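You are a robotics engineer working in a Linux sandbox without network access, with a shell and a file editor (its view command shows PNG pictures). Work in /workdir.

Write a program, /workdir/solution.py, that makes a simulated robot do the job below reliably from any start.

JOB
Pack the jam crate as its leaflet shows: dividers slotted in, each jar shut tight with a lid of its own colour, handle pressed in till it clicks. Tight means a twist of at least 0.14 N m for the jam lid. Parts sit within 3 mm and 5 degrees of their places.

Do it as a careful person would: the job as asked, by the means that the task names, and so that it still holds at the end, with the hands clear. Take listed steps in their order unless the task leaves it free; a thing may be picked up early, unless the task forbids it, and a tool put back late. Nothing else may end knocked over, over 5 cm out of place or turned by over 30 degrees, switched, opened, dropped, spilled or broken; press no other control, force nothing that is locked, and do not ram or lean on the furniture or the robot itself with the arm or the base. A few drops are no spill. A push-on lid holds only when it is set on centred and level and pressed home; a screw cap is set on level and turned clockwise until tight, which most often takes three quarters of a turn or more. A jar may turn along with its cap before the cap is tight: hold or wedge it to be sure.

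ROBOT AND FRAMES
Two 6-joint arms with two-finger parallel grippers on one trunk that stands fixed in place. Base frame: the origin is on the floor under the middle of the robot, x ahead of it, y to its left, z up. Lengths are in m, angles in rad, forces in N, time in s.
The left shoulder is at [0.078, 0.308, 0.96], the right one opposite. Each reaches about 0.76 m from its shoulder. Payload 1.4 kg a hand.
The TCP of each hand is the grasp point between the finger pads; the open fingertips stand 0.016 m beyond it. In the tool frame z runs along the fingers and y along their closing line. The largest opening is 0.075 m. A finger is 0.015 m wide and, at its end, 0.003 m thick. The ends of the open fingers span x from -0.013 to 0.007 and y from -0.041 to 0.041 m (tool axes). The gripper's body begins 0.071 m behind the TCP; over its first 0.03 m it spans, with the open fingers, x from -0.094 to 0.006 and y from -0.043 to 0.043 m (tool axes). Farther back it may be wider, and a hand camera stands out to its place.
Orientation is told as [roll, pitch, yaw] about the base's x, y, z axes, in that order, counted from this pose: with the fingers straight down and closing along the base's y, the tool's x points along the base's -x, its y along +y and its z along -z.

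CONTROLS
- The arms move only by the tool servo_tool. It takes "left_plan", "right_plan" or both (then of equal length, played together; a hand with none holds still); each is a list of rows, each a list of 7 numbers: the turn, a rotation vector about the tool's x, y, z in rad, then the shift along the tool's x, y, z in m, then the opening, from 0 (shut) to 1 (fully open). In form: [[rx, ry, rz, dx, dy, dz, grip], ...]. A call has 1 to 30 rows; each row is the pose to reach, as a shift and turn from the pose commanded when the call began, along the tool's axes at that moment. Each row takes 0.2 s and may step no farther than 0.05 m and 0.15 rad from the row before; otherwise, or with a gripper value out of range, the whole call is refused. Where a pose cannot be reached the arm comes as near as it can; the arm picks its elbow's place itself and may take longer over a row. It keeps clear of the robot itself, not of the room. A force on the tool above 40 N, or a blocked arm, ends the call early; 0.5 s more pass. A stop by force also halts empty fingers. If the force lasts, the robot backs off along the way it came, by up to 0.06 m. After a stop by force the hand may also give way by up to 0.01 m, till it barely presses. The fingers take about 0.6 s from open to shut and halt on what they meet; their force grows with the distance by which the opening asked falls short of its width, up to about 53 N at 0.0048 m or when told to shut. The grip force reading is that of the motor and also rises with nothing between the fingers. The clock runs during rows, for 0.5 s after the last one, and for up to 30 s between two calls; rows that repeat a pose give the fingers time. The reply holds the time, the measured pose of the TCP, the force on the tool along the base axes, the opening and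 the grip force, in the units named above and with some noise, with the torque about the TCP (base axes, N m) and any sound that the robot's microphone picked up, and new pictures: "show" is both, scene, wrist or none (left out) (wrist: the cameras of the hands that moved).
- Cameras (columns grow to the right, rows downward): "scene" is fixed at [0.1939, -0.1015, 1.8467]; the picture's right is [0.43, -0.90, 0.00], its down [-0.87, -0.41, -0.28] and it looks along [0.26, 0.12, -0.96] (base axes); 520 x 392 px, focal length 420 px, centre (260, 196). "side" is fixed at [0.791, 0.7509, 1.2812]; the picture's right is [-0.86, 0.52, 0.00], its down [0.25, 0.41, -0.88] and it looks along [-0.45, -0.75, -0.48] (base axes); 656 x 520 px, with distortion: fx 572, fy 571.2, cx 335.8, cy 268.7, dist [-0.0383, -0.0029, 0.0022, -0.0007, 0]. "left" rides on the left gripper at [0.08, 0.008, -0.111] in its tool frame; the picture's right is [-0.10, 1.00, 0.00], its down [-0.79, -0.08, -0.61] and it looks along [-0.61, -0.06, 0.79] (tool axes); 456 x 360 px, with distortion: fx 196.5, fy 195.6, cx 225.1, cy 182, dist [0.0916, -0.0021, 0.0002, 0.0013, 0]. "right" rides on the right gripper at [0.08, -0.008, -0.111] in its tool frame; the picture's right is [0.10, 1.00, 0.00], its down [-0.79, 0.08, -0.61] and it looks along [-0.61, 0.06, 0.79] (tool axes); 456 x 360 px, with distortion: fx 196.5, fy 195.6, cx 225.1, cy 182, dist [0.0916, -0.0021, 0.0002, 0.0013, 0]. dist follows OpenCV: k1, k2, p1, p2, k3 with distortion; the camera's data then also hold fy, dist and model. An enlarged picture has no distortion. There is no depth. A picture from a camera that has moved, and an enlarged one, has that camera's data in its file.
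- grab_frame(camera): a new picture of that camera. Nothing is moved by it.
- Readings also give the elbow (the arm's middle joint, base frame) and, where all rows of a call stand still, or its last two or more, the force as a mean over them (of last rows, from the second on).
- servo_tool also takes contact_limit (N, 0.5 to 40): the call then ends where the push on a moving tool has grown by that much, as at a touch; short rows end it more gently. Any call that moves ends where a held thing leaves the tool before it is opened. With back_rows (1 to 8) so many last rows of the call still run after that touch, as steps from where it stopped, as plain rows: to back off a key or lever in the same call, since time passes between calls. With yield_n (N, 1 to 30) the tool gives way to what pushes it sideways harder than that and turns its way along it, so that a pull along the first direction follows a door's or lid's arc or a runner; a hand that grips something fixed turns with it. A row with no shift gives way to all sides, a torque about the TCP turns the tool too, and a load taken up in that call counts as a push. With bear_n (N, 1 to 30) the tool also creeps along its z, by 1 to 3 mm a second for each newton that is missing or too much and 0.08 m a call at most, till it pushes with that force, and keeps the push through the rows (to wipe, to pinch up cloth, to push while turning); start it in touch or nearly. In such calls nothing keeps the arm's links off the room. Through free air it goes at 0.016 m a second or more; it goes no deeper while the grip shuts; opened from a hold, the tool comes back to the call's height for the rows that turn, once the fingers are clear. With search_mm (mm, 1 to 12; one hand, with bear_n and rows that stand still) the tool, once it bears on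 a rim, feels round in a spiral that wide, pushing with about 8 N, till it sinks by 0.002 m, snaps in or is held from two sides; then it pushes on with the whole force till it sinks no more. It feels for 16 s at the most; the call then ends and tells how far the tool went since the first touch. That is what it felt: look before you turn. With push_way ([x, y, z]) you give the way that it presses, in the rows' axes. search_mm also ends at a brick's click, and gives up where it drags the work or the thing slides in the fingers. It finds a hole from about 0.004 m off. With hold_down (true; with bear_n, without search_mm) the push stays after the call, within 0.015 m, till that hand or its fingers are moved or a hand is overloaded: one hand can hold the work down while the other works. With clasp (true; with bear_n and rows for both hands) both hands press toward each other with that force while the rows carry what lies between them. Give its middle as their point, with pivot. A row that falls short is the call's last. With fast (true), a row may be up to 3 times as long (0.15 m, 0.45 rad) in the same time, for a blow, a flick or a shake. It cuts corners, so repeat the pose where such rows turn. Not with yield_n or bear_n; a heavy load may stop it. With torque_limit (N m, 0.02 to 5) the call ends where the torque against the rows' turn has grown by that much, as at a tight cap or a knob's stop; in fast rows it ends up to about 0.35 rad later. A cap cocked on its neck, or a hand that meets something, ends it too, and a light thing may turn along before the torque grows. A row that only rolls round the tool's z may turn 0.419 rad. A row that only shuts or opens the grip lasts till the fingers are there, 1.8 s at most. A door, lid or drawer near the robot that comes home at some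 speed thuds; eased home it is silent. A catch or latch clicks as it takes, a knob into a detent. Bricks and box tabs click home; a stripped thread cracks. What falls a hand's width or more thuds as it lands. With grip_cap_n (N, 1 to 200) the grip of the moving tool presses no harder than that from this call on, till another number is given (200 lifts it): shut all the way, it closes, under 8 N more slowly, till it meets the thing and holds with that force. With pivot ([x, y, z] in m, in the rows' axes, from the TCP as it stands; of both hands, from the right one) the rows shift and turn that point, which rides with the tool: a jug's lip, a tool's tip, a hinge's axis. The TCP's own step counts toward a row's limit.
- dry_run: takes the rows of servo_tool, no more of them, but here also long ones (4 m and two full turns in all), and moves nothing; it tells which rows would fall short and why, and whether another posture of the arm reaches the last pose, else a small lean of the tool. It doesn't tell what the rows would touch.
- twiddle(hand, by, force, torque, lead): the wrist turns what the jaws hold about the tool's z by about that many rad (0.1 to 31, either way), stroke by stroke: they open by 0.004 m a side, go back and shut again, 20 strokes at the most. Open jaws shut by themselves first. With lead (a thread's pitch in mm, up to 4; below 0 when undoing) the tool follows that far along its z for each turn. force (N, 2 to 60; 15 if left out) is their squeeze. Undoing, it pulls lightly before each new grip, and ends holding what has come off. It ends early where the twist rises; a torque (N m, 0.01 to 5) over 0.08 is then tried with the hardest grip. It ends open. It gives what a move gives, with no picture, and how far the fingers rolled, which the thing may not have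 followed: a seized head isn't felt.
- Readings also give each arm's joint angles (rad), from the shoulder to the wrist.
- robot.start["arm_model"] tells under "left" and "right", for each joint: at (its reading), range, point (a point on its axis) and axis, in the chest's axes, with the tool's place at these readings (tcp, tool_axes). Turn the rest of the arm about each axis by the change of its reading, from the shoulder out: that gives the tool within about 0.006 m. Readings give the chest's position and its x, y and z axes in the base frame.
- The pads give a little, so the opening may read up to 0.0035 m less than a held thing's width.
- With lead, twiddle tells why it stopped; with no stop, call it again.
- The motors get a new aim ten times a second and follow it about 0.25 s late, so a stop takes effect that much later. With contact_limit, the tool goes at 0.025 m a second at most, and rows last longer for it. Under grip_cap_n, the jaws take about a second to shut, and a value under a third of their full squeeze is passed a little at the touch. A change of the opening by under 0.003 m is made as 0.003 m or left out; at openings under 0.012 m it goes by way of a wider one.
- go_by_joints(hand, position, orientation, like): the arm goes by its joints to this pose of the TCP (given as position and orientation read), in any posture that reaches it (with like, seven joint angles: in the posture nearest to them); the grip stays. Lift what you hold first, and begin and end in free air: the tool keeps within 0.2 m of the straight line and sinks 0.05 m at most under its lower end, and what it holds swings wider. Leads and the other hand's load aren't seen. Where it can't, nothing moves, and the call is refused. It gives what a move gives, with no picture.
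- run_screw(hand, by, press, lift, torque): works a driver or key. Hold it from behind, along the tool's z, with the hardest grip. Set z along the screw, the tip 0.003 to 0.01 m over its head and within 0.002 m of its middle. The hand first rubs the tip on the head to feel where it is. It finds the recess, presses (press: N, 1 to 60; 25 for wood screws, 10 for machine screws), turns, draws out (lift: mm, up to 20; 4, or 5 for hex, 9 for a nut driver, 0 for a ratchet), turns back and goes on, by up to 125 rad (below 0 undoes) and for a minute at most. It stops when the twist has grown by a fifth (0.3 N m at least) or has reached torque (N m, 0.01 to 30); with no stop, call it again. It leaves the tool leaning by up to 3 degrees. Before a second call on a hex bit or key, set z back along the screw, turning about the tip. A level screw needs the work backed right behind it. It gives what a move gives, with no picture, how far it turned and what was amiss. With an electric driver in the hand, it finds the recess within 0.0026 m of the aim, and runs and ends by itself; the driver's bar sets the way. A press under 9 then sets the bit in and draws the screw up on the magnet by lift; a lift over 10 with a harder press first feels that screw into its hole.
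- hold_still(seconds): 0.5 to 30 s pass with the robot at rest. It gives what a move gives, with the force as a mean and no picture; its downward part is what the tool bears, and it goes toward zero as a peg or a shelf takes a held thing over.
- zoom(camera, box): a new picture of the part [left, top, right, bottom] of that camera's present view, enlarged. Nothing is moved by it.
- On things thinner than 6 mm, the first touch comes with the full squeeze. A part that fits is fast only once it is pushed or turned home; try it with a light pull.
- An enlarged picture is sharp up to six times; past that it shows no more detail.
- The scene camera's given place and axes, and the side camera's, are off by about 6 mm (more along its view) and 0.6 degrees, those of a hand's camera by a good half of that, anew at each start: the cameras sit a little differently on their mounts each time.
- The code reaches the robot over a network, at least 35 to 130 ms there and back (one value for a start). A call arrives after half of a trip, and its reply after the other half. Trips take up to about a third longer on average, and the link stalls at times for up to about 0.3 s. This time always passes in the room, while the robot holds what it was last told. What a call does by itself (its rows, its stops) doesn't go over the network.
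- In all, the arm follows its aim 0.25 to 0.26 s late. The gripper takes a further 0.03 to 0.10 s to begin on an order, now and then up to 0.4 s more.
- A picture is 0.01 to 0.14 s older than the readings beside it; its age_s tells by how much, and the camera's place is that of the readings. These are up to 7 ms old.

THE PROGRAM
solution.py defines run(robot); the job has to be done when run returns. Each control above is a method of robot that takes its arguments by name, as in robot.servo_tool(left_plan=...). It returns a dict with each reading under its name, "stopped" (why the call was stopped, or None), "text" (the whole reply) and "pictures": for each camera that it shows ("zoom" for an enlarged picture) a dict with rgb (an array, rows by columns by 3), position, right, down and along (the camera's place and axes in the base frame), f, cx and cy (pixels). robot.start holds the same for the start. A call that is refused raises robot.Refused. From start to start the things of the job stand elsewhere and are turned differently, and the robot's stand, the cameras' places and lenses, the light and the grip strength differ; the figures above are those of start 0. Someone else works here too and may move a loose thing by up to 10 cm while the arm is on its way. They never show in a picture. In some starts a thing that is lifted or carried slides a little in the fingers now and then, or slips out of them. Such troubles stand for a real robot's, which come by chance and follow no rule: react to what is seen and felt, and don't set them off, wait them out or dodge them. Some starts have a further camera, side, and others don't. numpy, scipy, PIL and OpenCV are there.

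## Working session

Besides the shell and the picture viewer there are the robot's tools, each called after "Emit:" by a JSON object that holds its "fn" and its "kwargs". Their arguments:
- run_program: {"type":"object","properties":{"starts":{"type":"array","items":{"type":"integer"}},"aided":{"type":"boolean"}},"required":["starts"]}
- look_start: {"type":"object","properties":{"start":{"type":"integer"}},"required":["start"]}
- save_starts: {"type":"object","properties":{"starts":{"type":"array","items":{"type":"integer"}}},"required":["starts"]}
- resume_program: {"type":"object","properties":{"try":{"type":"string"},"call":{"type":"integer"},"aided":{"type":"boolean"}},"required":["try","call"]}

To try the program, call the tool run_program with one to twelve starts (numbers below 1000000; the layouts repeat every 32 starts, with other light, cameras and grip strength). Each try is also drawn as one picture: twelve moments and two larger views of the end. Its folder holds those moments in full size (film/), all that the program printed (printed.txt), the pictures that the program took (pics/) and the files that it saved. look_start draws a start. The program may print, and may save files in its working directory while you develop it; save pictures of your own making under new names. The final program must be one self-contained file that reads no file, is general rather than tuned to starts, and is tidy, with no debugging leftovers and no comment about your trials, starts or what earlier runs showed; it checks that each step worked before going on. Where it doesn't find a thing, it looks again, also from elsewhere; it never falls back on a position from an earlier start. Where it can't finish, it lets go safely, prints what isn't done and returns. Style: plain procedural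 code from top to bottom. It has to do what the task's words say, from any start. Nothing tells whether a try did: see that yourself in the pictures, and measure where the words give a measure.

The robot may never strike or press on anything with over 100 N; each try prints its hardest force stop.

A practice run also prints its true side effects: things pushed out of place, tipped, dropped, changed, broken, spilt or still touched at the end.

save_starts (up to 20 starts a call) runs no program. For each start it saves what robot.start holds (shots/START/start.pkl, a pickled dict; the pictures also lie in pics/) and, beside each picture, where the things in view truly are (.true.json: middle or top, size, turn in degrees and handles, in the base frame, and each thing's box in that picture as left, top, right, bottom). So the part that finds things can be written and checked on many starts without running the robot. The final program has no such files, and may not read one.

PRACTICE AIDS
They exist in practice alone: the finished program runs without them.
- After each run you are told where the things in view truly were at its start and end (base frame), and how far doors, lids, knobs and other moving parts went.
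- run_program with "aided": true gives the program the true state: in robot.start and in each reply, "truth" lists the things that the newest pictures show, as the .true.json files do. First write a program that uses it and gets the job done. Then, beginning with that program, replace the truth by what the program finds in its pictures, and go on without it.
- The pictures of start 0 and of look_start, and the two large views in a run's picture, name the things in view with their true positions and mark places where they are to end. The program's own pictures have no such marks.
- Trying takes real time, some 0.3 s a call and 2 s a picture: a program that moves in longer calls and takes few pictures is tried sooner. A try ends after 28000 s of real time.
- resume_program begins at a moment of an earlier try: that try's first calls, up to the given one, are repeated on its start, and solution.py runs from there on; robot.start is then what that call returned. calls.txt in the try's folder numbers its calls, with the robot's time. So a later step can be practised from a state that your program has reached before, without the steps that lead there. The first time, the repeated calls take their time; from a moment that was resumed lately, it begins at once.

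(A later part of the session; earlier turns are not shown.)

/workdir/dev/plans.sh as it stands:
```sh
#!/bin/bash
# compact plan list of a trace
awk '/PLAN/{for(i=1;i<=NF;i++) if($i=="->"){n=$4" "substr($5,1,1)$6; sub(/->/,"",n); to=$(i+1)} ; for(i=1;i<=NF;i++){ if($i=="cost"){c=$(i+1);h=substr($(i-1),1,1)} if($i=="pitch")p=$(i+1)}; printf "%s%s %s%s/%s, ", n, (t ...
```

```bash
cd /workdir && cat src/h_move.py src/i_plan.py
```

```text
# ---------------------------------------------------------------- moving

FULL_OPENING = 75 * MM
PARKED = {"left": np.array([0.9, 0.1, 0.2, -0.4, 0.0, -0.2]), "right": np.array([-1.05, 0.15, 0.15, -0.4, 0.0, 0.15])}
JOINT_MARGIN = np.array([0.1, 0.1, 0.42, 0.04, 0.1, 0.12])
FINGER_STATIONS = np.array([(16, 3.1, -7.3), (12, 3.8, -10), (8, 4.4, -13), (4, 5.1, -15), (0, 5.7, -18), (-6, 6.7, -22),
                            (-12, 7.7, -26), (-22, 12, -35), (-32, 16, -44), (-44, 21, -68), (-55, 25.4, -94)])
HAND_BALLS = np.array([(x, y, -78, 11) for x in (-83, -64, -44, -24, -5) for y in (-26, 0, 26)]
                      + [(x, y, z, 4) for x in range(-90, 3, 7) for y in (-39, 39) for z in (-75, -82)]
                      + [(-44, 0, -105, 32), (-80, 0, -100, 16), (-44, 0, -140, 36), (-44, 0, -175, 45), (-44, 0, -215, 45),
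                         (5, 0, -120, 12), (28, 0, -120, 12), (50, 0, -120, 12), (85, 0, -118, 22)]) * MM
STIFFNESS = np.array([72, 68, 70, 17, 10, 10])
STRANGER_HEIGHT, AMPLE = 60 * MM, 15 * MM
BODY_FRONT, BODY_TOP = 0.2, 0.88
LEAFLET_START, LEAFLET_LEAN = 0.32, 0.4  # along the mat's far edge from its right end; set-back per height


def joints_for(hand, tools):
    """The joint readings at which a hand truly takes these poses."""
    over_foot = inverse(frames[hand + " foot"]["pose"]) @ tools @ inverse(frames[hand]["pose"])
    return arm_joints(over_foot) - frames[hand + " joints"]["offsets"]


def tools_at(hand, joints):
    return frames[hand + " foot"]["pose"] @ arm_pose(joints + frames[hand + " joints"]["offsets"]) @ frames[hand]["pose"]


def slack(hand, tools):
    """By how many rad the tightest joint keeps its margin at these poses; below zero they are out of reach."""
    joints = joints_for(hand, tools)
    room = [np.minimum(angles - JOINT_LOW, JOINT_HIGH - angles) for angles in (joints, joints + frames[hand + " joints"]["offsets"])]
    return (np.minimum(room[0], room[1] + (0, 0, 0, 1, 0, 1)) - JOINT_MARGIN).min(-1)


def hand_balls(opening, load=None):
    """Balls (x, y, z, radius) that make up a hand, with the points of what it carries."""
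    fingers = [(x, side * (opening / MM / 2 + y), z, 0) for z, thick, back in FINGER_STATIONS for side in (1, -1)
               for x, y in ((5.5, 0), (5.5, thick), (back / 2, (thick + 3) / 2), (back, 3), (back, 0))]
    carried = np.zeros((0, 3)) if load is None else load[::1 + len(load) // 150]
    return np.r_[np.array(fingers) * MM, HAND_BALLS, np.insert(carried, 3, 0, axis=1)]


def present_balls(hand):
    loads = [carry(place(name, hand), models[name]["point"]) for name in riding_on(hand)]
    return hand_balls(readings[hand + "_grip_width"], np.concatenate(loads) if loads else None)


def obstacles(*skip):
    """The models and poses of all things but these."""
    return [(models[name], place(name)) for name in models if name not in skip]


def clearance(tools, balls, things):
    """For each tool pose, the gap (up to AMPLE) to the robot's body, things, strangers on the mat and the leaflets."""
    points, radii = carry(tools, balls[:, :3]).reshape(-1, 3), np.tile(balls[:, 3], len(tools))
    x, y, z = points.T.copy()
    gaps = np.minimum(np.maximum(x - BODY_FRONT, z - BODY_TOP) - radii, AMPLE)
    if "room" in notes:
        behind = np.maximum(notes["mat"][1, 0] + LEAFLET_LEAN * (z - TABLE_Z) - x, notes["mat"][0, 1] + LEAFLET_START - y)
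        strangers = np.maximum(map_value(notes["room"], points) - GRID, z - TABLE_Z - STRANGER_HEIGHT)
        gaps = np.minimum(gaps, np.minimum(behind, strangers) - radii)
    for model, where in things:
        corners = carry(where, model["corners"])
        middle, half = (corners.max(0) + corners.min(0)) / 2, np.ptp(corners, axis=0) / 2 + AMPLE
        near = np.flatnonzero(z - radii < middle[2] + half[2])
        near = near[np.maximum(np.abs(x[near] - middle[0]) - half[0], np.abs(y[near] - middle[1]) - half[1]) < radii[near]]
        local = carry(inverse(where), points[near])
        for part in model["solids"] if len(near) else ():
            if np.ptp(part["corners"][:, 2]) > 0.5 * MM:
                gaps[near] = np.minimum(gaps[near], depth_outside(part, local) - radii[near])
    return gaps.reshape(len(tools), -1).min(1)


def play(robot, hand, path, **options):
    """Steers through joint readings, row by row, from where the arm stands. Returns why it stopped, if it did."""
    start, tools = arm_pose(frames[hand + " joints"]["read"]), arm_pose(np.array(path))
    for first in range(0, len(tools), 30):
        steps = to_twist(inverse(start) @ tools[first:first + 30])
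        rows = np.insert(steps, 6, min(1.0, notes[hand + " opening"] / FULL_OPENING), axis=1)
        stopped = note(robot.servo_tool(**{hand + "_plan": rows.tolist()}, **options))["stopped"]
        if stopped:
            return stopped
        start = start @ from_twist(steps[-1])
    return None


def stand(robot, hand, rows=1, **options):
    return play(robot, hand, [frames[hand + " joints"]["read"]] * rows, **options)


def set_opening(robot, hand, opening, **options):
    """Moves the fingers and returns how far apart they end."""
    notes[hand + " opening"] = opening
    stand(robot, hand, **options)
    return readings[hand + "_grip_width"]


def line(start, goal, step):
    """Poses from start (left out) to goal, no more than a row apart."""
    twist = to_twist(inverse(start) @ goal)
    count = 1 + int(max(np.linalg.norm(twist[3:]) / step, np.linalg.norm(twist[:3]) / 0.1))
    return start @ from_twist(np.linspace(0, 1, count + 1)[1:, None] * twist)


def glide(robot, hand, goal, step=15 * MM, **options):
    """Moves the tool straight to a pose."""
    return play(robot, hand, joints_for(hand, line(place(hand), goal, step)), **options)


def push_down(robot, hand, force):
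    """Adds so many N to the downward push of a hand that bears on something, by the stiffness of its joints."""
    joints = frames[hand + " joints"]["read"]
    tool, jacobian = arm_jacobian(joints)
    return play(robot, hand, [joints + jacobian[3:].T @ tool[2, :3] * -force * share / STIFFNESS
                              for share in np.linspace(0, 1, 2 + int(abs(force) / 4))[1:]])


def misfit(hand, goal, points):
    """The largest level and upright distances of points on the tool from where a tool pose would have them."""
    error = carry(goal, points) - carry(place(hand), points)
    return np.linalg.norm(error[:, :2], axis=1).max(), np.abs(error[:, 2]).max()


def settle(robot, hand, goal, points, level=0.7 * MM, height=2.5 * MM, tries=10):
    """Nudges the sticking joints till points on the tool are where the pose goal() would have them.

    Returns whether they are near there; it stops short where the hand is blocked.
    """
    lag = np.zeros(3)
    for attempt in range(tries):
        off, high = misfit(hand, goal(), points)
        if off < level * (1 + attempt / tries) and high < height or np.linalg.norm(lag) > 20 * MM:
            break
        aim = place(hand) @ from_twist(to_twist(inverse(place(hand)) @ goal()) * (1.0 if attempt == 0 else 0.7))
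        glide(robot, hand, aim)
        lag += (aim - place(hand))[:3, 3]
    return max(misfit(hand, goal(), points)) < 4 * MM


def rise(robot, hand, height):
    """Lifts the tool straight up; where it was pressing down, the first of the way only eases that push."""
    top = place(hand)[2, 3] + height
    for _ in range(3):
        if place(hand)[2, 3] < top - 4 * MM:
            glide(robot, hand, shift(z=top - place(hand)[2, 3]) @ place(hand), 8 * MM)


def way_up(hand, joints, top):
    """Joint readings that lift the tool to a height: straight up while the arm reaches, then from the shoulder."""
    tool = tools_at(hand, joints)
    tools = pose(position=np.arange(0, max(top - tool[2, 3], MM), 8 * MM)[:, None] * UP) @ tool
    tools = tools[:max(1, np.cumprod(slack(hand, tools) > -0.1).sum())]
    straight = joints_for(hand, tools)
    swings = np.arange(0.02, min(0.9, (top - tools[-1, 2, 3]) / 0.42), 0.02)[:, None] * (0, -1, 0, 1, 0, 0)
    return np.r_[straight, np.minimum(straight[-1] + swings, np.maximum(straight[-1], JOINT_HIGH - JOINT_MARGIN))]


def route(hand, goal):
    """The lowest clear way to these joint readings: up, across and down again. Near its ends it may be tight."""
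    start, balls, things = frames[hand + " joints"]["read"], present_balls(hand), obstacles(*riding_on(hand))
    ends = tools_at(hand, np.array([start, goal]))
    end_gaps, best = clearance(ends, balls, things), (-6 * MM, None)
    lowest = TABLE_Z + (50 if riding_on(hand) else 75) * MM
    for top in ends[:, 2, 3].min() + np.arange(0, 0.32, 0.015):
        up, down = way_up(hand, start, top), way_up(hand, goal, top)[::-1]
        across = np.linspace(up[-1], down[0], 2 + int(np.abs(down[0] - up[-1]).max() / 0.02))
        points = carry(tools_at(hand, across), balls[:, :3])
        if np.linalg.norm(points[0] - points[-1], axis=1).max() > 40 * MM and (points[..., 2] - balls[:, 3]).min() < lowest:
            continue
        path = np.r_[up, across[1:-1], down]
        tools = tools_at(hand, path)
        aside = np.linalg.norm(tools[:, None, :2, 3] - ends[:, :2, 3], axis=2)
        spare = (clearance(tools, balls, things) - np.minimum((end_gaps + 0.3 * aside - 3 * MM).min(1), 14 * MM)).min()
        if spare > 0:
            return path
        best = max(best, (spare, path), key=lambda option: option[0])
    return best[1]


def travel(robot, hand, goal):
    """Takes the arm to these joint readings along a clear way. Returns whether it got there."""
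    if goal is not PARKED[hand]:
        park(robot, HANDS[hand == "left"])
    path = route(hand, goal)
    if path is None:
        say("no route")  #DEV
        return False
    tools = arm_pose(path)
    steps = to_twist(np.linalg.inv(tools[:-1]) @ tools[1:])
    pace = 22 * MM if riding_on(hand) else 35 * MM
    gone = np.r_[0, np.cumsum(np.maximum(np.linalg.norm(steps[:, 3:], axis=1) / pace, np.linalg.norm(steps[:, :3], axis=1) / 0.125))]
    count = 3 + int(gone[-1])
    marks = np.interp(np.arange(1, count + 2), [0, 2, count - 2, count] if count > 4 else [0, count],
                      [0, 1, gone[-1] - 1, gone[-1]] if count > 4 else [0, gone[-1]])
    return play(robot, hand, np.transpose([np.interp(marks, gone, angles) for angles in path.T])) is None


def park(robot, hand):
    if np.abs(frames[hand + " joints"]["read"] - PARKED[hand]).max() > 0.1:
        travel(robot, hand, PARKED[hand])


def hover_over(robot, hand, point, height, swing=0.0):
    """Takes a hand to where its camera looks down at a point of the table. Returns whether it got there."""
    toward = unit((point - ARM_FOOT[hand][:3, 3]) * (1, 1, 0))
    tools = np.array([tool_pose(point + height * UP - back * toward, np.arctan2(toward[1], toward[0]) + swing, pitch * DEG)
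                      for back in (0.05, 0.1, 0.15, 0.2) for pitch in range(0, 31, 5)])
    reachable = tools[slack(hand, tools) > 0]
    return len(reachable) > 0 and travel(robot, hand, joints_for(hand, reachable[0]))
# ---------------------------------------------------------------- choosing a hand and a grasp
# A task names a part, the thing it is to go onto (None: the table), its possible poses there and, as entry,
# how high over them it first meets that thing. A plan adds a hand, a grasp and their cost.

TIP_CORNERS = np.array([(5.1, 0, 16), (-7.3, 0, 16)]) * MM
PITCHES = np.arange(0, 51, 5) * DEG
HEADINGS = np.arange(0, 360, 7.5) * DEG
WIDTHS = {"short": 4 * MM, "long": 4 * MM, "jar": 34 * MM, "lid": 39.7 * MM, "handle": 13.8 * MM, "crate": 7 * MM,
          "tipped": 50 * MM}
LIFTS = {"short": 50 * MM, "long": 50 * MM, "jar": 50 * MM, "lid": 35 * MM, "handle": 35 * MM, "crate": 25 * MM,
         "tipped": 50 * MM}
RADII = {"jar": 32 * MM, "lid": 20 * MM}
STROKE_STEPS = 10


def pinch(x, y, lowest, yaw, pitch, roll):
    """The tool pose whose pads lie over a point, with the fingertips reaching down to the height lowest."""
    tool = pose(turn([roll, 0, 0])) @ tool_pose((0, 0, 0), yaw, pitch)
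    pad = carry(tool, PAD)
    return shift(x - pad[0], y - pad[1], lowest - carry(tool, TIP_CORNERS)[:, 2].min()) @ tool


@functools.cache
def grasps_of(kind):
    """Tool poses in the frame of a part, each with a cost; the pitch changes fastest."""
    if kind == "tipped":
        grasps = [pinch(x * MM, 0, 14 * MM, yaw, pitch * DEG, 0) for x in (-8, 6) for yaw in (0, np.pi) for pitch in range(-50, 51, 10)]
        return np.array(grasps), np.zeros(len(grasps))
    if kind in ("jar", "lid"):
        ways = [(0, 0, 53.5 if kind == "jar" else 2.5, yaw, 0, 0) for yaw in HEADINGS]
    elif kind == "crate":
        ways = [(x, y, 22, yaw, 0, abs(x) / 57) for x in (-57, 0, 57) for y in (-59, 59) for yaw in (0, np.pi)]
        ways += [(x, y, 22, yaw, 0, 1) for x in (-87.1, 87.1) for y in (-35, 35) for yaw in (np.pi / 2, -np.pi / 2)]
    elif kind == "long":
        ways = [(x, 0, lowest, yaw, roll, abs(x) / 20 + abs(roll) / 4 + lowest / 20) for x in (0, -12, 12, -45, 45)
                for lowest in (19, 23) for yaw in (0, np.pi) for roll in (0, -3, 3, -5, 5)]
    else:
        places, lowest = ((-13, 13), 15) if kind == "short" else ((0, -25, 25), BAR_Z / MM - 11)
        ways = [(x, 0, lowest, yaw, 0, abs(x) / 15) for x in places for yaw in (0, np.pi)]
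    options = [(pinch(x * MM, y * MM, lowest * MM, yaw, pitch, roll * DEG), cost + ((pitch - 10 * DEG) / (12 * DEG)) ** 2)
               for x, y, lowest, yaw, roll, cost in ways for pitch in PITCHES]
    return tuple(np.array(column) for column in zip(*options))


def ratings(hand, kind, tools, things):
    """What each of these tool poses round a part costs in reach and clearance; infinite where it won't do."""
    room = np.minimum(slack(hand, tools), slack(hand, shift(z=LIFTS[kind]) @ tools))
    gaps, near, balls = np.full(len(tools), -np.inf), room > -0.1, hand_balls(WIDTHS[kind] + 14 * MM)
    if near.any():
        behind_tips = balls[balls[:, 2] < 0]
        over_table = (carry(tools[near], behind_tips[:, :3])[..., 2] - behind_tips[:, 3]).min(1) - TABLE_Z
        gaps[near] = np.minimum(clearance(tools[near], balls, things), over_table) / MM
    costs = 12 * (0.2 - room).clip(0) + 150 * (-room).clip(0) + 0.5 * (7 - gaps).clip(0) + 6 * (1.5 - gaps).clip(0)
    return np.where(gaps > -2, costs, np.inf)


def taking(hand, name, more=()):
    """What each grasp of a part costs where the part is."""
    grasps, costs = grasps_of(kind_of(name))
    return costs + ratings(hand, kind_of(name), place(name) @ grasps, obstacles(name) + list(more))


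def finishing(hand, task, grasps):
    """What each grasp (column) costs at each home (row); with a lid on a jar the hand must also turn a whole stroke."""
    name, base = task["name"], task["base"]
    tools = (place(base) @ task["homes"][:, None] @ grasps).reshape(-1, 4, 4)
    costs = ratings(hand, kind_of(name), tools, obstacles(name, base) if base in JARS else obstacles(name))
    costs = costs.reshape(-1, len(grasps)) + np.reshape(task["extras"], (-1, 1))
    if base in JARS:
        costs = costs + 0.3 * joints_for(hand, tools)[:, 5].reshape(costs.shape) ** 2
        costs = np.max([np.roll(costs, step, 0) for step in range(STROKE_STEPS + 1)], axis=0)
    return costs


def begun(task):
    """Whether a task's part has been left in its place without sitting right."""
    return task["base"] is not None and frames[task["name"]]["parent"] == task["base"]


def onward(hand, task):
    """What each grasp costs at its best home; a loose lid can be turned any way, so only the pitch counts there."""
    grasps = grasps_of(kind_of(task["name"]))[0]
    if task["base"] in JARS:
        costs = finishing(hand, task, grasps[:len(PITCHES)])
        return costs.ravel() if begun(task) else np.tile(costs.min(0), len(HEADINGS))
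    return finishing(hand, task, grasps).min(0)


def new_task(name, base, homes, entry=0.0, extras=0.0):
    return {"name": name, "base": base, "homes": np.array(homes), "entry": entry, "extras": extras}


def new_plan(task, hand, costs):
    return {"task": task, "hand": hand, "cost": costs.min(), "grasp": grasps_of(kind_of(task["name"]))[0][costs.argmin()]}


def cheapest(plans):
    return min((plan for plan in plans if plan and np.isfinite(plan["cost"])), key=lambda plan: plan["cost"], default=None)


def plan_direct(task):
    return cheapest(new_plan(task, hand, taking(hand, task["name"]) + onward(hand, task)) for hand in HANDS)


# ---------------------------------------------------------------- making room and bringing things within reach

CELL_X, CELL_Y = {"red": -57 * MM, "orange": 0.0, "purple": 57 * MM}, 28.7 * MM
PACKED_CRATE = assemble([block((-91, 91), (-63, 63), (0, 40), PINE), block((-82, 82), (-54, 54), (40, 75), PINE)])


def ground_plan(name, *poses):
    """The spots of the table that a thing covers at these poses and between them."""
    corners = np.concatenate([carry(where, models[name]["corners"]) for where in poses])
    return silhouette([{"corners": corners}], np.eye(4), 1000 * UP)


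def radial(hand, points):
    return np.linalg.norm(points[..., :2] - ARM_FOOT[hand][:2, 3], axis=-1)


def free_spots(name, crate_goal):
    """A few places with room for a part: within reach of both hands, or of one at least."""
    taken = [ground_plan(other, place(other)) for other in on_table() if other != name]
    taken += [notes["room"] == 0] + ([ground_plan("crate", place("crate"), crate_goal)] if "crate" in models else [])
    radius = RADII.get(kind_of(name), 42 * MM)
    room = (distance_to(np.any(taken, axis=0)) - radius) / MM
    base = np.where((room > 10) & on_mat(SPOTS, radius + 12 * MM), ((30 - room) / 10).clip(0) ** 2, np.inf)
    base += 4 * np.linalg.norm(SPOTS[..., :2] - place(name)[:2, 3], axis=2)
    left, right = (((radial(hand, SPOTS) - 0.46) / 0.04).clip(0) ** 2 for hand in HANDS)
    spots = []
    for scores in (base + left + right, base + right, base + left):
        for _ in range(3):
            for spot in spots:
                scores[np.linalg.norm(SPOTS - spot, axis=2) < 30 * MM] = np.inf
            if np.isfinite(scores.min()):
                spots.append(SPOTS.reshape(-1, 3)[scores.argmin()])
    return spots


def plan_relay(name, crate_goal, task=None):
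    """The best way to set a jar or lid down on a free spot, from which its task can go on."""
    kind = kind_of(name)
    grasps, costs = grasps_of(kind)
    takes = {hand: taking(hand, name) for hand in HANDS}
    later = {hand: costs + (onward(hand, task) if task else 2 * (hand == "left")) for hand in HANDS}
    things, plans = obstacles(name) + [(PACKED_CRATE, crate_goal)], []
    for spot in free_spots(name, crate_goal):
        there = {hand: ratings(hand, kind, shift(*spot) @ grasps, things) for hand in HANDS}
        for index, yaw in enumerate(HEADINGS):
            turned = {hand: np.roll(there[hand], -index * len(PITCHES)) for hand in HANDS}
            rest = min((turned[hand] + later[hand]).min() for hand in HANDS) + 5 + 4 * notes["moved"].count(name)
            relay = new_task(name, None, [upright(spot, yaw)])
            plans += [new_plan(relay, hand, takes[hand] + turned[hand] + rest) for hand in HANDS]
    return cheapest(plans)


def plan_righting(name):
    """The best way to stand a tipped jar up (a slight lean rights itself), or first to lay it where a hand can."""
    grasps = grasps_of("tipped")[0]
    spots = [upright(spot, yaw) for spot in free_spots(name, place("crate")) for yaw in HEADINGS[::2]]
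    if not spots:
        return None
    homes = [spot @ leaning(lean * DEG) @ inverse(LYING) for spot in spots for lean in (0, 10, 20)]
    standing, lying = new_task(name, None, homes, extras=(0, 1, 4) * len(spots)), new_task(name, None, spots)
    later = np.min([(finishing(hand, lying, grasps) + onward(hand, standing)).min(1) for hand in HANDS], axis=0)
    lying["extras"] = later + 5 + 4 * notes["moved"].count(name)
    return cheapest(map(plan_direct, (standing, lying)))


def remoteness(where):
    """What it costs to work at the crate in this pose: the right hand brings the handle, either hand the rest."""
    cells = carry(where, np.array([(x, y, 0) for x in CELL_X.values() for y in (-CELL_Y, CELL_Y)]))
    farthest = np.minimum(radial("left", cells), radial("right", cells)).max()
    return ((np.array([radial("right", where[:3, 3]) - 0.48, farthest - 0.51]) / 0.02).clip(0) ** 2).sum()


def choose_crate_goal():
    """Where the crate had best stand, and the jars and lids that are in its way there."""
    now = place("crate")
    loose = [name for name in on_table() if name in JARS + LIDS]
    staying = [ground_plan(name, place(name)) for name in on_table() if name not in ["crate", *loose]]
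    fixed = distance_to(np.any([notes["room"] == 0, *staying], axis=0))
    least = min(15 * MM, fixed[ground_plan("crate", now) > 0].min() - GRID)
    centres = np.array([place(name)[:3, 3] for name in loose]).reshape(-1, 3)
    needs = np.array([RADII[kind_of(name)] + 12 * MM for name in loose])
    needs = np.minimum(needs, map_value(distance_to(ground_plan("crate", now)), centres) - GRID)
    best = remoteness(now) - 2.5 - 2 * notes["moved"].count("crate"), now, []
    for step in itertools.product(np.arange(-0.22, 0.001, 0.01), np.arange(-0.12, 0.061, 0.01)):
        goal = shift(*step) @ now
        cost = remoteness(goal) + 5 * np.linalg.norm(step)
        if cost < best[0] and (carry(goal, models["crate"]["corners"])[:, :2] > notes["mat"][0] + 15 * MM).all():
            swept = ground_plan("crate", now, goal)
            in_way = [name for name, near in zip(loose, map_value(distance_to(swept), centres) < needs) if near]
            if fixed[swept > 0].min() >= least and cost + 1.2 * len(in_way) < best[0]:
                best = cost + 1.2 * len(in_way), goal, in_way
    return best[1:]


def stranded(name):
    """Whether a jar or lid can be taken much better now than once the crate is full."""
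    later = min(taking(hand, name, [(PACKED_CRATE, place("crate"))]).min() for hand in HANDS)
    return later > 6 and later > 3 + min(taking(hand, name).min() for hand in HANDS)


def plan_preparation():
    """While the crate holds no jar: draws it within easy reach, and fetches out what it would shut in."""
    goal, in_way = choose_crate_goal()
    if in_way:
        return cheapest(plan_relay(name, goal) for name in in_way)
    if np.linalg.norm(goal - place("crate")) > MM:
        return plan_direct(new_task("crate", None, [goal]))
    return cheapest(plan_relay(name, goal) for name in on_table()
                    if name in JARS + LIDS and notes["moved"].count(name) < 2 and stranded(name))
```

```bash
cd /workdir && cat src/j_handle.py src/k_job.py
```

```text
# ---------------------------------------------------------------- picking up and setting down

WIGGLE = np.r_[circle(1.3 * MM, 6), circle(2.6 * MM, 8)]
NUDGE = spread(0.05, 3, 4, 0.05)
PINCH = np.array([2 * DEG, 0.4 * DEG, 1.5 * DEG, 0.5 * MM, 1.5 * MM, 0.3 * MM])
SLIDE = np.array([0.3 * DEG, 3 * DEG, 0.3 * DEG, 3 * MM, 0.1 * MM, 3 * MM])


def height_over(name, base, home):
    return place(name, base)[2, 3] - home[2, 3]


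def holding_at(hand, name, base, home, height, aside=(0, 0)):
    """The tool pose that holds a part this high over its home in the frame of base."""
    return place(base) @ shift(*aside, height) @ home @ inverse(place(name, hand))


def holds_something(hand):
    return readings[hand + "_grip_width"] > 1.5 * MM and notes[hand + " opening"] == 0


def still_held(robot, hand, name):
    """Looks how a part lies in the hand now. Returns whether it is still there."""
    loosen(name, 0.08 * SLIDE)
    if holds_something(hand) and not measure(robot, hand, name, SLIDE):
        measure(robot, hand, name, 3 * SLIDE)
    return holds_something(hand)


def note_pinch(hand, name):
    """Takes in that the middle plane of a pinched part, or its axis, lies midway between the pads."""
    placed, effect = relative(name, hand)
    kind, (x, _, z) = kind_of(name), carry(inverse(placed), PAD)
    if kind in ("short", "long", "tipped"):
        points = np.array([(x + dx * MM, 0, z + dz * MM) for dx in (-20, 20) for dz in (-5, 5)])
    elif kind == "handle":
        points = np.array([(x + dx * MM, 0, BAR_Z) for dx in (-12, 12)])
    else:
        points = np.array([(0, 0, z + dz * MM) for dz in (-12, 12)])
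    rows = np.c_[np.cross(points, placed[1, :3]), np.tile(placed[1, :3], (len(points), 1))] / (0.3 * MM)
    correct(effect, rows.T @ rows, -rows.T @ carry(placed, points)[:, 1] / (0.3 * MM))


def shut_on(robot, hand, name):
    """Shuts the fingers. Returns whether they met the part's width; from then on it rides with the hand."""
    kind = kind_of(name)
    width = set_opening(robot, hand, 0)
    say("width", width)  #DEV
    if not -2.5 * MM < width - WIDTHS[kind] < 1.5 * MM:
        set_opening(robot, hand, min(FULL_OPENING, max(width, WIDTHS[kind]) + 12 * MM))
        return False
    attach(name, hand)
    if kind != "crate":
        loosen(name, PINCH * ((0.3, 1, 1, 1, 1, 1) if kind == "handle" else 1))
        note_pinch(hand, name)
    return True


def grip(robot, hand, name, grasp):
    """Takes hold of a part with this grasp, looking at it on the way. Returns whether that worked."""
    kind = kind_of(name)
    openings = WIDTHS[kind] + np.array([18, 14, 11]) * MM
    gaps = [clearance((place(name) @ grasp)[None], hand_balls(opening), obstacles(name)) for opening in openings]
    notes[hand + " opening"] = openings[np.minimum(gaps, 3 * MM).round(3).argmax()]

    def over(height):
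        return shift(z=height) @ place(name) @ grasp

    if not travel(robot, hand, joints_for(hand, over(LIFTS[kind] + 5 * MM))) or not undisturbed(robot):
        return False
    if root_of(name) != "crate":
        measure(robot, "scene", "crate", NUDGE)
    if root_of(name) != name and not measure(robot, hand, root_of(name), NUDGE):
        return False
    view = view_of(robot, hand, name, 8 * MM)
    if not recognise(view, name, NUDGE) or kind == "jar" and notes["labels"][name] < 0.6 and read_labels(view, name):
        return False
    if glide(robot, hand, over(22 * MM)) or not measure(robot, hand, name):
        return False
    if not settle(robot, hand, lambda: over(20 * MM), PAD[None], level=1.2 * MM, height=4 * MM):
        return False
    glide(robot, hand, over(0), 6 * MM)
    settle(robot, hand, lambda: over(0), PAD[None], level=1.0 * MM, height=1.3 * MM, tries=4)
    measure(robot, hand, name)
    say("before close", tw(inverse(over(0)) @ place(hand)))  #DEV
    near = settle(robot, hand, lambda: over(0), PAD[None], level=2 * MM, height=2 * MM, tries=2)
    return near and shut_on(robot, hand, name)


def line_up(robot, hand, name, base, home, entry):
    """Brings the held part to just above the height entry. Returns whether it is held and its goal is in sight."""
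    corners = models[name]["corners"]
    feet = corners[corners[:, 2] < corners[:, 2].min() + MM]
    if not (still_held(robot, hand, name) and measure(robot, hand, root_of(base), NUDGE)):
        return False
    if base in JARS:
        measure(robot, hand, base)
    glide(robot, hand, holding_at(hand, name, base, home, entry + 6 * MM), 8 * MM)
    measure(robot, hand, root_of(base))
    if not still_held(robot, hand, name):
        return False
    if name == "handle":
        measure(robot, "scene", base, NUDGE)
        measure(robot, "scene", name, SLIDE)
    settle(robot, hand, lambda: holding_at(hand, name, base, home, entry + 4 * MM), carry(place(name, hand), feet))
    say("settled", tw(inverse(home) @ place(name, base)))  #DEV
    return holds_something(hand)


def lower(robot, hand, name, base, home, floor, asides=()):
    """Lowers the held part in short steps to the height floor over its home. Returns whether it got there.

    Where it meets something, it keeps a light push and tries these level offsets.
    """
    lag, aside, asides = 0.0, (0, 0), iter(asides)
    while height_over(name, base, home) > floor:
        height, step = height_over(name, base, home), 3 * MM
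        if lag > 8 * MM:
            step, aside = 0.6 * MM, next(asides, None)
        if aside is None or glide(robot, hand, holding_at(hand, name, base, home, height - step, aside)):
            return False
        lag += step - height + height_over(name, base, home)
        say("lower", tw(inverse(home) @ place(name, base)), "lag %.1f" % (lag / MM), readings[hand + "_wrist_force"])  #DEV
    return True


def bring(robot, hand, task):
    """Takes the held part to the home that suits its grasp best and starts it in. Returns that home, or None."""
    name, base, entry = task["name"], task["base"], task["entry"]
    costs = finishing(hand, task, inverse(place(name, hand))[None])[:, 0]
    home = task["homes"][costs.argmin()]
    say("deliver", name, base, "%.1f" % costs.min())  #DEV
    if np.isinf(costs.min()) or not travel(robot, hand, joints_for(hand, holding_at(hand, name, base, home, entry + 20 * MM))):
        return None
    if base is None:
        return home if still_held(robot, hand, name) else None
    for _ in range(3):
        if not line_up(robot, hand, name, base, home, entry):
            return None
        if lower(robot, hand, name, base, home, entry - 5 * MM, WIGGLE):
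            return home
        rise(robot, hand, entry + 20 * MM - height_over(name, base, home))
    return None


def let_go(robot, hand, name, base, home):
    """Opens the hand and backs off; the part is taken to stand in its home or, on the table, right under the hand."""
    set_opening(robot, hand, WIDTHS[kind_of(name)] + 12 * MM)
    if base is None:
        lay_down(name, None, upright((*place(name)[:2, 3], TABLE_Z), yaw_of(place(name))), spread(0.1, 1.5, 1.5, 0.1))
    else:
        set_frame(name, base, home, spread(0.3, 2, 1, 0.3) if name in JARS else spread(0.3, 0.3, 0.4, 0.4))
    loosen(hand, spread(0.2, 0.2, 0.7, 1))
    rise(robot, hand, 30 * MM)


def set_down(robot, hand, name, home):
    """Sets the held part on the table. Returns whether it is seen standing there."""
    glide(robot, hand, holding_at(hand, name, None, home, 7 * MM), 8 * MM)
    lower(robot, hand, name, None, home, -12 * MM, [(0, 0)] * 3)
    if not holds_something(hand) or height_over(name, None, home) > 6 * MM:
        return False
    let_go(robot, hand, name, None, home)
    notes["moved"].append(name)
    return measure(robot, hand, name, NUDGE)


def draw_crate(robot, hand, home):
    """Slides the gripped crate to another place, hardly lifting it."""
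    glide(robot, hand, shift(z=6 * MM) @ place(hand))
    glide(robot, hand, holding_at(hand, "crate", None, home, 4 * MM), 6 * MM)
    return set_down(robot, hand, "crate", upright((*place("crate")[:2, 3], TABLE_Z), yaw_of(home)))


# ---------------------------------------------------------------- the last stretch: sliding in, screwing on, pressing home

LID_SEAT = shift(z=56 * MM)
TIGHT_TWIST, LEAST_TURN, JAR_PLAY = 0.32, 120 * DEG, 6 * DEG


def slide_home(robot, hand, name, base, home):
    """Slides a part that has entered down to its seat. Returns whether it got there."""
    if base == "crate" and name not in JARS and not lower(robot, hand, name, base, home, 9 * MM, WIGGLE):
        return False
    glide(robot, hand, holding_at(hand, name, base, home, -5 * MM), 8 * MM)
    push = 2 if name in JARS else 6
    push_down(robot, hand, push)
    measure(robot, hand, base, NUDGE)
    say("down", tw(inverse(home) @ place(name, base)), readings[hand + "_wrist_force"])  #DEV
    seated = height_over(name, base, home) < 5.5 * MM
    push_down(robot, hand, -push)
    return seated


def press_home(robot, hand, name, base, home):
    """Presses the handle harder and harder till it clicks. Returns whether it did."""
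    lower(robot, hand, name, base, home, -4 * MM)
    push, clicked = 0, False
    while push < 40 and not clicked:
        if push_down(robot, hand, 2):
            return False
        push, clicked = push + 2, any(sound in readings["text"].partition("heard:")[2] for sound in ("snap", "click"))
        say("press", push, tw(inverse(home) @ place(name, base)), readings[hand + "_wrist_force"])  #DEV
    push_down(robot, hand, -push)
    return clicked


def swivel(robot, hand, name, angle, climb=0.0):
    """Turns the hand about the upright axis of a lid."""
    axis = place(name)[:3, 3]
    shares = np.linspace(0, 1, 2 + int(abs(angle) / 0.11))[1:]
    tools = [upright(axis + climb * min(1, 3 * share) * UP, angle * share) @ shift(*-axis) @ place(hand) for share in shares]
    return play(robot, hand, joints_for(hand, np.array(tools)))


def square_up(robot, hand, lid):
    """Turns a jar that is wound against the walls of its cell back, by its tight lid, to the middle of its play."""
    square = yaw_of(place(hand)) + JAR_PLAY
    for _ in range(5):
        if wrap(square - yaw_of(place(hand))) > 0.6 * DEG:
            swivel(robot, hand, lid, wrap(square - yaw_of(place(hand))))
    say("askew %.1f" % (wrap(yaw_of(place(hand)) - square) / DEG))  #DEV


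def screw_home(robot, hand, name, jar, home):
    """Turns a lid clockwise, stroke by stroke, till it is tight; the cell keeps the jar from turning with it."""
    grasp, twists = inverse(place(name, hand)), [0.1] * 3
    lower(robot, hand, name, jar, home, -6 * MM)
    for _ in range(10):
        turned, excess = 0.0, 0.0
        while turned < STROKE_STEPS * HEADINGS[1] - DEG and excess < TIGHT_TWIST:
            step = HEADINGS[1] / (1 if excess < 0.1 else 2)
            if swivel(robot, hand, name, -step, -0.06 * MM) or not holds_something(hand):
                return False
            twists.append(readings[hand + "_wrist_torque"][2])
            turned, excess = turned + step, twists[-1] - np.percentile(twists, 40)
            notes["turned"][name] += step
            say("turn %.0f" % (notes["turned"][name] / DEG), tw(place(name, jar))[3:], readings[hand + "_wrist_force"], "%.2f" % twists[-1])  #DEV
        if excess >= TIGHT_TWIST:
            square_up(robot, hand, name)
            loosen("crate", 0.5 * NUDGE)
            return notes["turned"][name] > LEAST_TURN
        set_opening(robot, hand, WIDTHS["lid"] + 10 * MM)
        set_frame(name, jar, shift(z=1.5 * MM) @ home, spread(0.5, 0, 0.3, 1))
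        swivel(robot, hand, name, wrap(yaw_of(place(name) @ grasp @ inverse(place(hand)))), 5 * MM)
        measure(robot, hand, name)
        settle(robot, hand, lambda: place(name) @ grasp, PAD[None], level=1 * MM, height=1.3 * MM, tries=5)
        if not shut_on(robot, hand, name):
            return False
        glide(robot, hand, shift(z=-5 * MM) @ place(hand))
    return False


def sits_right(robot, hand, name, base, home):
    """Looks at a part that has been let go, a divider from the side. Returns whether it is not seen out of its place."""
    if kind_of(name) in ("short", "long"):
        across = place(name)[:3, 1] * np.sign(place(name)[:3, 1] @ (ARM_FOOT[hand] - place(name))[:3, 3])
        notes[hand + " opening"] = FULL_OPENING
        hover_over(robot, hand, place(name)[:3, 3] + (0.1 if kind_of(name) == "short" else 0.02) * across, 0.11)
    measure(robot, hand, root_of(base), NUDGE)
    measure(robot, hand, name, spread(3, 1, 1.5, 5))
    error = inverse(home) @ place(name, base)
    say("LEFT AT", name, tw(error))  #DEV
    return np.abs(to_twist(error)[:3]).max() < 4 * DEG and np.abs(error[:3, 3]).max() < 2.5 * MM


def seat(robot, hand, name, base, home):
    """Takes a part that has entered all the way home and lets go. Returns whether it sits there."""
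    if base is None:
        return set_down(robot, hand, name, home)
    finish = screw_home if base in JARS else press_home if (name, base) == ("handle", "crate") else slide_home
    finished = finish(robot, hand, name, base, home)
    let_go(robot, hand, name, base, home)
    return sits_right(robot, hand, name, base, home) and finished
# ---------------------------------------------------------------- the job

GROOVES = {"short divider 1": (-28.5 * MM, np.pi / 2), "short divider 2": (28.5 * MM, np.pi / 2), "long divider": (0, 0)}
PARTS = [*GROOVES, *JARS, *LIDS, "handle"]
HANDLE_SEAT = 12 * MM
PATIENCE = 32


def look_over(robot):
    """Makes sure of where the things on the table are, and searches for missing ones, if need be with the hands' cameras."""
    for hand in HANDS:
        if riding_on(hand) != ["crate"]:
            park(robot, hand)
    for name in on_table():
        if name == "crate":
            notes["purple_end"] = place(name)[:3, 0]
        if kind_of(name) == "tipped" or not measure(robot, "scene", name, NUDGE):
            say("LOST", name)  #DEV
            del models[name]
    view = take_view(robot, "scene")
    notes.setdefault("mat", find_mat(view))
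    find_in_view(robot, view)
    map_strangers(view)
    for hand, y in (("right", -0.25), ("right", -0.05), ("left", 0.05), ("left", 0.25)):
        point = np.array([notes["mat"][:, 0].mean(), y, TABLE_Z])
        if missing() and not any(map(riding_on, HANDS)) and hover_over(robot, hand, point, 0.22):
            say("MISSING", missing())  #DEV
            find_in_view(robot, take_view(robot, hand, SPOTS[::8, ::8].reshape(-1, 3)))
            map_strangers(view)


def calibrate(robot, hand):
    """Learns where a hand's camera sits from the fingers, and where the hand truly is from the crate."""
    for swing in (0, 0.7, -0.7):
        if hover_over(robot, hand, place("crate")[:3, 3], 0.15, swing):
            for opening in (30 * MM, FULL_OPENING) if swing == 0 else ():
                set_opening(robot, hand, opening)
                measure(robot, hand, hand)
            measure(robot, hand, "crate")
    notes["calibrated"].append(hand)


def unrack(name):
    """From now on a part that stands in the rack counts as a thing of its own."""
    if name in notes["racked"]:
        notes["racked"].remove(name)
        models["rack"], models[name] = build_model("rack"), build_model(name)
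        set_frame(name, "rack", RACK_PLACES[name], np.array([0.7 * DEG, 0.1 * DEG, 0.3 * DEG, 1 * MM, 0.3 * MM, 0.1 * MM]))


def jar_task(name):
    """A jar goes to its colour's far cell first, with its labels toward the crate's long sides if it possibly can."""
    twins = [other for other in notes["done"] if other in JARS and colour_of(other) == colour_of(name)]
    row = -np.sign(place(twins[0], "crate")[1, 3]) if twins else np.copysign(1, place("crate")[0, 1])
    homes = [upright((CELL_X[colour_of(name)], row * CELL_Y, FLOOR_Z), quarter * np.pi / 2) for quarter in range(4)]
    return new_task(name, "crate", homes, 35 * MM, (0, 30, 0, 30))


def open_tasks():
    """The tasks that are left of the first step of the leaflet that isn't done."""
    left = [name for name in PARTS if name not in notes["done"]]
    if left[0] in RACK_PLACES:
        unrack(left[0])
        x, yaw = GROOVES.get(left[0], (0, 0))
        seat, rim = (FLOOR_Z, WALL_Z) if left[0] in GROOVES else (HANDLE_SEAT, SOCKET_Z)
        tasks = [new_task(left[0], "crate", [upright((x, 0, seat), yaw + half) for half in (0, np.pi)], rim - seat)]
    elif left[0] in JARS:
        tasks = [jar_task(name) for name in left if name in JARS]
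    else:
        tasks = [new_task(name, jar, [LID_SEAT @ upright((0, 0, 0), yaw) for yaw in HEADINGS], JAR_HEIGHT - LID_SEAT[2, 3])
                 for name in left if name in LIDS for jar in JARS if colour_of(jar) == colour_of(name)
                 and riding_on(jar) == ([] if name in on_table() else [name])]
    tasks = [task for task in tasks if task["name"] in models]
    for task in filter(begun, tasks):
        now = place(task["name"], task["base"])
        if task["base"] in JARS:
            set_frame(task["name"], task["base"], LID_SEAT, spread(1, 0, 0.5, 1.5))
            return [task]
        return [dict(task, homes=task["homes"][[np.abs(task["homes"] - now).sum((1, 2)).argmin()]], extras=0.0)]
    return tasks


def next_plan():
    """The next thing to do: right a jar, prepare, do a task of the leaflet, or bring its part within reach."""
    if "crate" not in models or "rack" not in models:
        return None
    righting = cheapest(plan_righting(name) for name in on_table() if kind_of(name) == "tipped")
    if righting:
        return righting
    tasks = open_tasks()
    plan = None if riding_on("crate") else plan_preparation()
    plan = plan or cheapest(map(plan_direct, tasks))
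    if plan is None or plan["cost"] > 7 and plan["task"]["base"] is not None and plan["task"]["name"] != "crate":
        loose = [task for task in tasks if kind_of(task["name"]) in RADII]
        plan = cheapest([plan] + [plan_relay(task["name"], place("crate"), task) for task in loose])
    return plan


def carry_out(robot, plan):
    """Carries out a plan and ticks its part off where it has reached its place. Returns whether all went well."""
    task, hand, name = plan["task"], plan["hand"], plan["task"]["name"]
    checkpoint()  #DEV
    say("PLAN", name, "->", task["base"], hand, "cost %.1f" % plan["cost"], "pitch %.0f" % (180 - tilt_of(plan["grasp"]) / DEG), task["homes"][0][:2, 3] / MM)  #DEV
    entered = begun(task)
    if not grip(robot, hand, name, plan["grasp"]):
        return False
    if name == "crate":
        return draw_crate(robot, hand, task["homes"][0])
    if entered and (name in LIDS or name == "handle"):
        home = min(task["homes"], key=lambda home: np.abs(home - place(name, task["base"])).sum())
    else:
        notes["turned"][name] = 0.0
        rise(robot, hand, 25 * MM + entered * task["entry"])
        home = bring(robot, hand, task) if still_held(robot, hand, name) else None
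    if home is None or not seat(robot, hand, name, task["base"], home):
        return False
    if task["base"] is not None:
        notes["done"].append(name)
    if name in GROOVES:
        notes["slotted"][name] = home
        models["crate"] = build_model("crate")
        del models[name]
    return True


def put_back(robot, hand, name, for_good):
    """Frees a hand: what came from the rack goes back there to be taken again, anything else onto a bare spot."""
    if name == "crate":
        set_down(robot, hand, name, upright((*place(name)[:2, 3], TABLE_Z), yaw_of(place(name))))
        return
    if name in RACK_PLACES and "rack" in models and not for_good:
        leans = [pose(turn(yaw * UP) @ turn([roll * DEG, 0, 0])) for roll in (0, -3, 3) for yaw in (0, np.pi)]
        task = new_task(name, "rack", RACK_PLACES[name] @ leans, 11 * MM, (0, 0, 2, 2, 2, 2))
    else:
        map_strangers(take_view(robot, "scene"))
        task = new_task(name, None, [upright(spot, yaw) for spot in free_spots(name, place("crate")) for yaw in HEADINGS[::2]])
    home = bring(robot, hand, task) if len(task["homes"]) else None
    if home is not None:
        seat(robot, hand, name, task["base"], home)


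def recover(robot, for_good=False):
    """At the start and after a setback: empties the hands and takes a fresh look at everything."""
    for hand in HANDS:
        if place(hand)[2, 3] < TABLE_Z + 0.14 and riding_on(hand) != ["crate"]:
            rise(robot, hand, 20 * MM)
        for name in riding_on(hand):
            if holds_something(hand):
                put_back(robot, hand, name, for_good)
        for name in riding_on(hand):
            if not holds_something(hand):
                say("DROPPED", name)  #DEV
                del models[name]
    look_over(robot)


def advance(robot):
    """Takes the next step of the job. Returns whether it went well."""
    for hand in HANDS:
        if "crate" in models and hand not in notes["calibrated"]:
            calibrate(robot, hand)
    plan = None if any(map(riding_on, HANDS)) else next_plan()
    return plan is not None and carry_out(robot, plan)


def pack(robot):
    """Works through the leaflet till all is done, or till too many tries in a row have added no part."""
    patience, in_order = PATIENCE, False
    while len(notes["done"]) < len(PARTS) and patience > 0:
        count = len(notes["done"])
        try:
            if not in_order:
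                recover(robot)
            in_order = advance(robot)
        except robot.Refused as refusal:
            print("Refused:", refusal)
            in_order = False
        patience = PATIENCE if len(notes["done"]) > count else patience - (1 if in_order else 3)
        if not in_order: say("SETBACK", patience)  #DEV


def run(robot):
    robot = Traced(robot)  #DEV
    set_up_frames(robot.start)
    pack(robot)
    try:
        if any(map(riding_on, HANDS)):
            recover(robot, for_good=True)
        for hand in HANDS:
            park(robot, hand)
    except robot.Refused as refusal:
        print("Refused:", refusal)
    checkpoint()  #DEV
    left = [name for name in PARTS if name not in notes["done"]]
    print("Not done: " + ", ".join(left) if left else "The crate is packed.")
```

```bash
cd /workdir && cat dev/trace.py | head -120; cat dev/pl.sh; cat dev/st.py; cat dev/refit.py; cat dev/e16.py
```

```text
import pickle, os, time, sys, json
LOG = open('trace.txt', 'w'); NCALL = [0]; FITS = []
np.set_printoptions(precision=1, suppress=True, linewidth=200)
def say(*a):
    print('[%d %.0fs]' % (NCALL[0], readings.get('t', 0)), *a, file=LOG, flush=True)
def tw(T):
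    t = to_twist(T); return np.r_[t[:3] / DEG, t[3:] / MM]
class Traced:
    def __init__(s, robot):
        s.robot = robot; s.start = robot.start; s.Refused = robot.Refused
    def __getattr__(s, name):
        f = getattr(s.robot, name)
        def g(**k):
            r = f(**k); NCALL[0] += 1
            opts = {a: b for a, b in k.items() if not a.endswith('plan')}
            if r.get('truth'): notes['truth'] = {**notes.get('truth', {}), NCALL[0]: r['truth']}
            extra = [l for l in r['text'].splitlines() if not l.startswith(('left', 'right', 'chest', 't:', 'stops so far', 'truth'))] if name != 'zoom' and name != 'grab_frame' else []
            if name != 'zoom' and (opts or extra or r.get('stopped')):
                h = k.get('hand') or ('left' if 'left_plan' in k else 'right')
                say('   call', name, opts, 'F', r.get(h + '_wrist_force'), 'M', r.get(h + '_wrist_torque'), 'w', r.get(h + '_grip_width'), str(r.get('stopped'))[:75], [e[:200] for e in extra if not r.get('stopped') or r['stopped'][:30] not in e])
            return r
        return g
_fit_view, _fit_model = fit_view, fit_model
LAST = {}; DRY = {}
def fit_model(view, model, placed, cov, others):
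    out = _fit_model(view, model, placed, cov, others)
    LAST.setdefault('first', (placed, cov)); LAST.update(placed=placed @ from_twist(out[0]), others=others, model=model, info=out[1])
    return out
def fit_view(view, name, least):
    LAST.clear(); q = _fit_view(view, name, least)
    if least == np.inf or (q < least and DRY.get("n") == NCALL[0] and not DRY.get("wide")):
        DRY.update(n=NCALL[0], wide=least != np.inf, q=q); return q
    i, cue, w = visible_edges(view, LAST['model'], LAST['placed'], LAST['others'])
    im = cv2.resize(view['image'][:, :, ::-1].clip(0, 255).astype(np.uint8), None, fx=1.5, fy=1.5, interpolation=cv2.INTER_CUBIC)
    for u, c in zip(project(view, carry(LAST['placed'], LAST['model']['point'][i])), cue.any(1)):
        cv2.circle(im, (int(((u[0] + .5) * 1.5 - .5) * 16), int(((u[1] + .5) * 1.5 - .5) * 16)), 14, (0, 255, 0) if c else (255, 0, 255), -1, cv2.LINE_AA, 4)
    cv2.putText(im, '%d %s %.2f' % (NCALL[0], name, q), (4, 18), 0, .6, (0, 255, 255), 2)
    cv2.imwrite('raw%04d.jpg' % NCALL[0], view['image'][:, :, ::-1].clip(0, 255).astype(np.uint8), [cv2.IMWRITE_JPEG_QUALITY, 96])
    cv2.imwrite('fit%04d.jpg' % NCALL[0], im, [cv2.IMWRITE_JPEG_QUALITY, 80])
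    d = inverse(LAST['first'][0]) @ LAST['placed']
    say('fit', view['camera'][:5], name, 'q %.2f' % q, 'n', len(i), 'moved', tw(d), 'other %.2f' % DRY['q'] if DRY.get('n') == NCALL[0] else '', '' if q >= least else 'REJECTED')
    FITS.append(dict(n=NCALL[0], name=name, camera=view['camera'], q=q, placed=LAST['placed'], info=LAST['info'], first=LAST['first'], f=view['f'], centre=view['centre'],
                     read={h: frames[h + ' joints']['read'] for h in HANDS}, width={h: readings[h + '_grip_width'] for h in HANDS}, parent=frames[name]['parent'],
                     others={o: place(o, view['camera']) for o in [*models, *HANDS] if o != name}, racked=list(notes['racked']), slotted=dict(notes['slotted'])))
    return q
def checkpoint():
    pickle.dump((frames, list(models), {k: v for k, v in notes.items()}, covariance, NCALL[0]), open('state%04d.pkl' % NCALL[0], 'wb')); say('checkpoint'); pickle.dump(FITS, open('fits.pkl', 'wb')) 
def restore(robot, path):
    f, m, n, c, k = pickle.load(open(path, 'rb')); frames.update(f); notes.update(n); notes['calibrated'] = list(HANDS); covariance[:] = 0; covariance[:len(c), :len(c)] = c; NCALL[0] = k
    for name in m: models[name] = build_model(name)
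    if 'left_position' in robot.start: note(robot.start)
def snap(robot, camera, points, tag):
    p = take_view(robot, camera, np.array(points))
    if p is not None: cv2.imwrite('snap%04d_%s.jpg' % (NCALL[0], tag), p['image'][:, :, ::-1].clip(0, 255).astype(np.uint8))
#!/bin/bash
# dev/pl.sh run starts...
r=$1; shift
for s in "$@"; do echo -n "$s: "; /workdir/dev/plans.sh /workdir/runs/${r}_start$s/trace.txt | sed 's/ [lr][0-9.]*\/[0-9]*,//g' | sed "s/<  MISSING[^>]*>/M/g;s/<  SLIPPED \([^>]*\) >/~/g;s/<  /</g;s/ >/>/g" | cut -c1-${W:-520}; done
import sys; sys.path.insert(0,'/workdir'); sys.path.insert(0,'/workdir/dev')
import pickle, build, numpy as np
np.set_printoptions(precision=3, suppress=True, linewidth=200)
exec(compile(build.core(),'core','exec'))
def tw(T):
    t = to_twist(T); return np.r_[t[:3] / DEG, t[3:] / MM]
def load_state(path):
    f, m, n, c, k = pickle.load(open(path, 'rb'))
    for t in (frames,models,notes): t.clear()
    frames.update(f); notes.update(n); covariance[:] = 0; covariance[:len(c), :len(c)] = c
    for name in m: models[name] = build_model(name)
    for h in HANDS: readings[h+'_grip_width']=notes[h+' opening']
import json
def load_view(path,camera='scene'):
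    j=json.load(open(path+'.json')); im=cv2.imread(path+'.png')[:,:,::-1]
    return {"camera":camera+" camera","image":cv2.GaussianBlur(np.asarray(im,np.float32),(0,0),0.7),"f":j['f'],"centre":np.array([j['cx'],j['cy']])-0.5}
def say(*a): pass
"""offline refit helpers: F=fits(run); refit(run,f,extra_cov,more_others)"""
from st import *
def fits(run): return pickle.load(open(f'/workdir/runs/{run}/fits.pkl','rb'))
def view_for(run,f):
    im=cv2.imread(f'/workdir/runs/{run}/raw{f["n"]:04d}.jpg')[:,:,::-1].astype(np.float32)
    return dict(camera=f['camera'],image=np.ascontiguousarray(im),f=f['f'],centre=f['centre'])
def mod(f,name):
    notes.update(racked=f['racked'],slotted=f['slotted'])
    return assemble(finger_solids(f['width'][name])) if name in HANDS else build_model(name)
def refit(run,f,extra=np.zeros(6),more=(),out=None,model=None):
    v=view_for(run,f); placed,cov=f['first']; m=model or mod(f,f['name'])
    others=[(mod(f,o),p) for o,p in f['others'].items()]+list(more)
    t,info,q=fit_model(v,m,placed,cov+2*np.diag(np.square(extra)),others)
    if out:
        P=placed@from_twist(t); i,cue,w=visible_edges(v,m,P,others); im=cv2.resize(v['image'][:,:,::-1].astype(np.uint8),None,fx=1.5,fy=1.5,interpolation=cv2.INTER_CUBIC)
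        for u,c in zip(project(v,carry(P,m['point'][i])),cue.any(1)): cv2.circle(im,(int(((u[0]+.5)*1.5-.5)*16),int(((u[1]+.5)*1.5-.5)*16)),14,(0,255,0) if c else (255,0,255),-1,cv2.LINE_AA,4)
        cv2.imwrite(out,im)
    return np.r_[t[:3]/DEG,t[3:]/MM].round(1),round(q,2)
_misfit = misfit
def misfit(hand, goal, points):
    r = _misfit(hand, goal, points); print('misfit', NCALL[0], np.array(r) / MM, tw(inverse(goal) @ place(hand)), frames[hand + ' joints']['read'] / DEG); return r
def run(robot):
    robot = Traced(robot)
    set_up_frames(pickle.load(open('/workdir/shots/12/start.pkl', 'rb')))
    restore(robot, '/workdir/runs/023_start12/state0519.pkl')
    p = next_plan(); print(p['task']['name'], p['hand'])
    print(grip(robot, p['hand'], p['task']['name'], p['grasp']))
```

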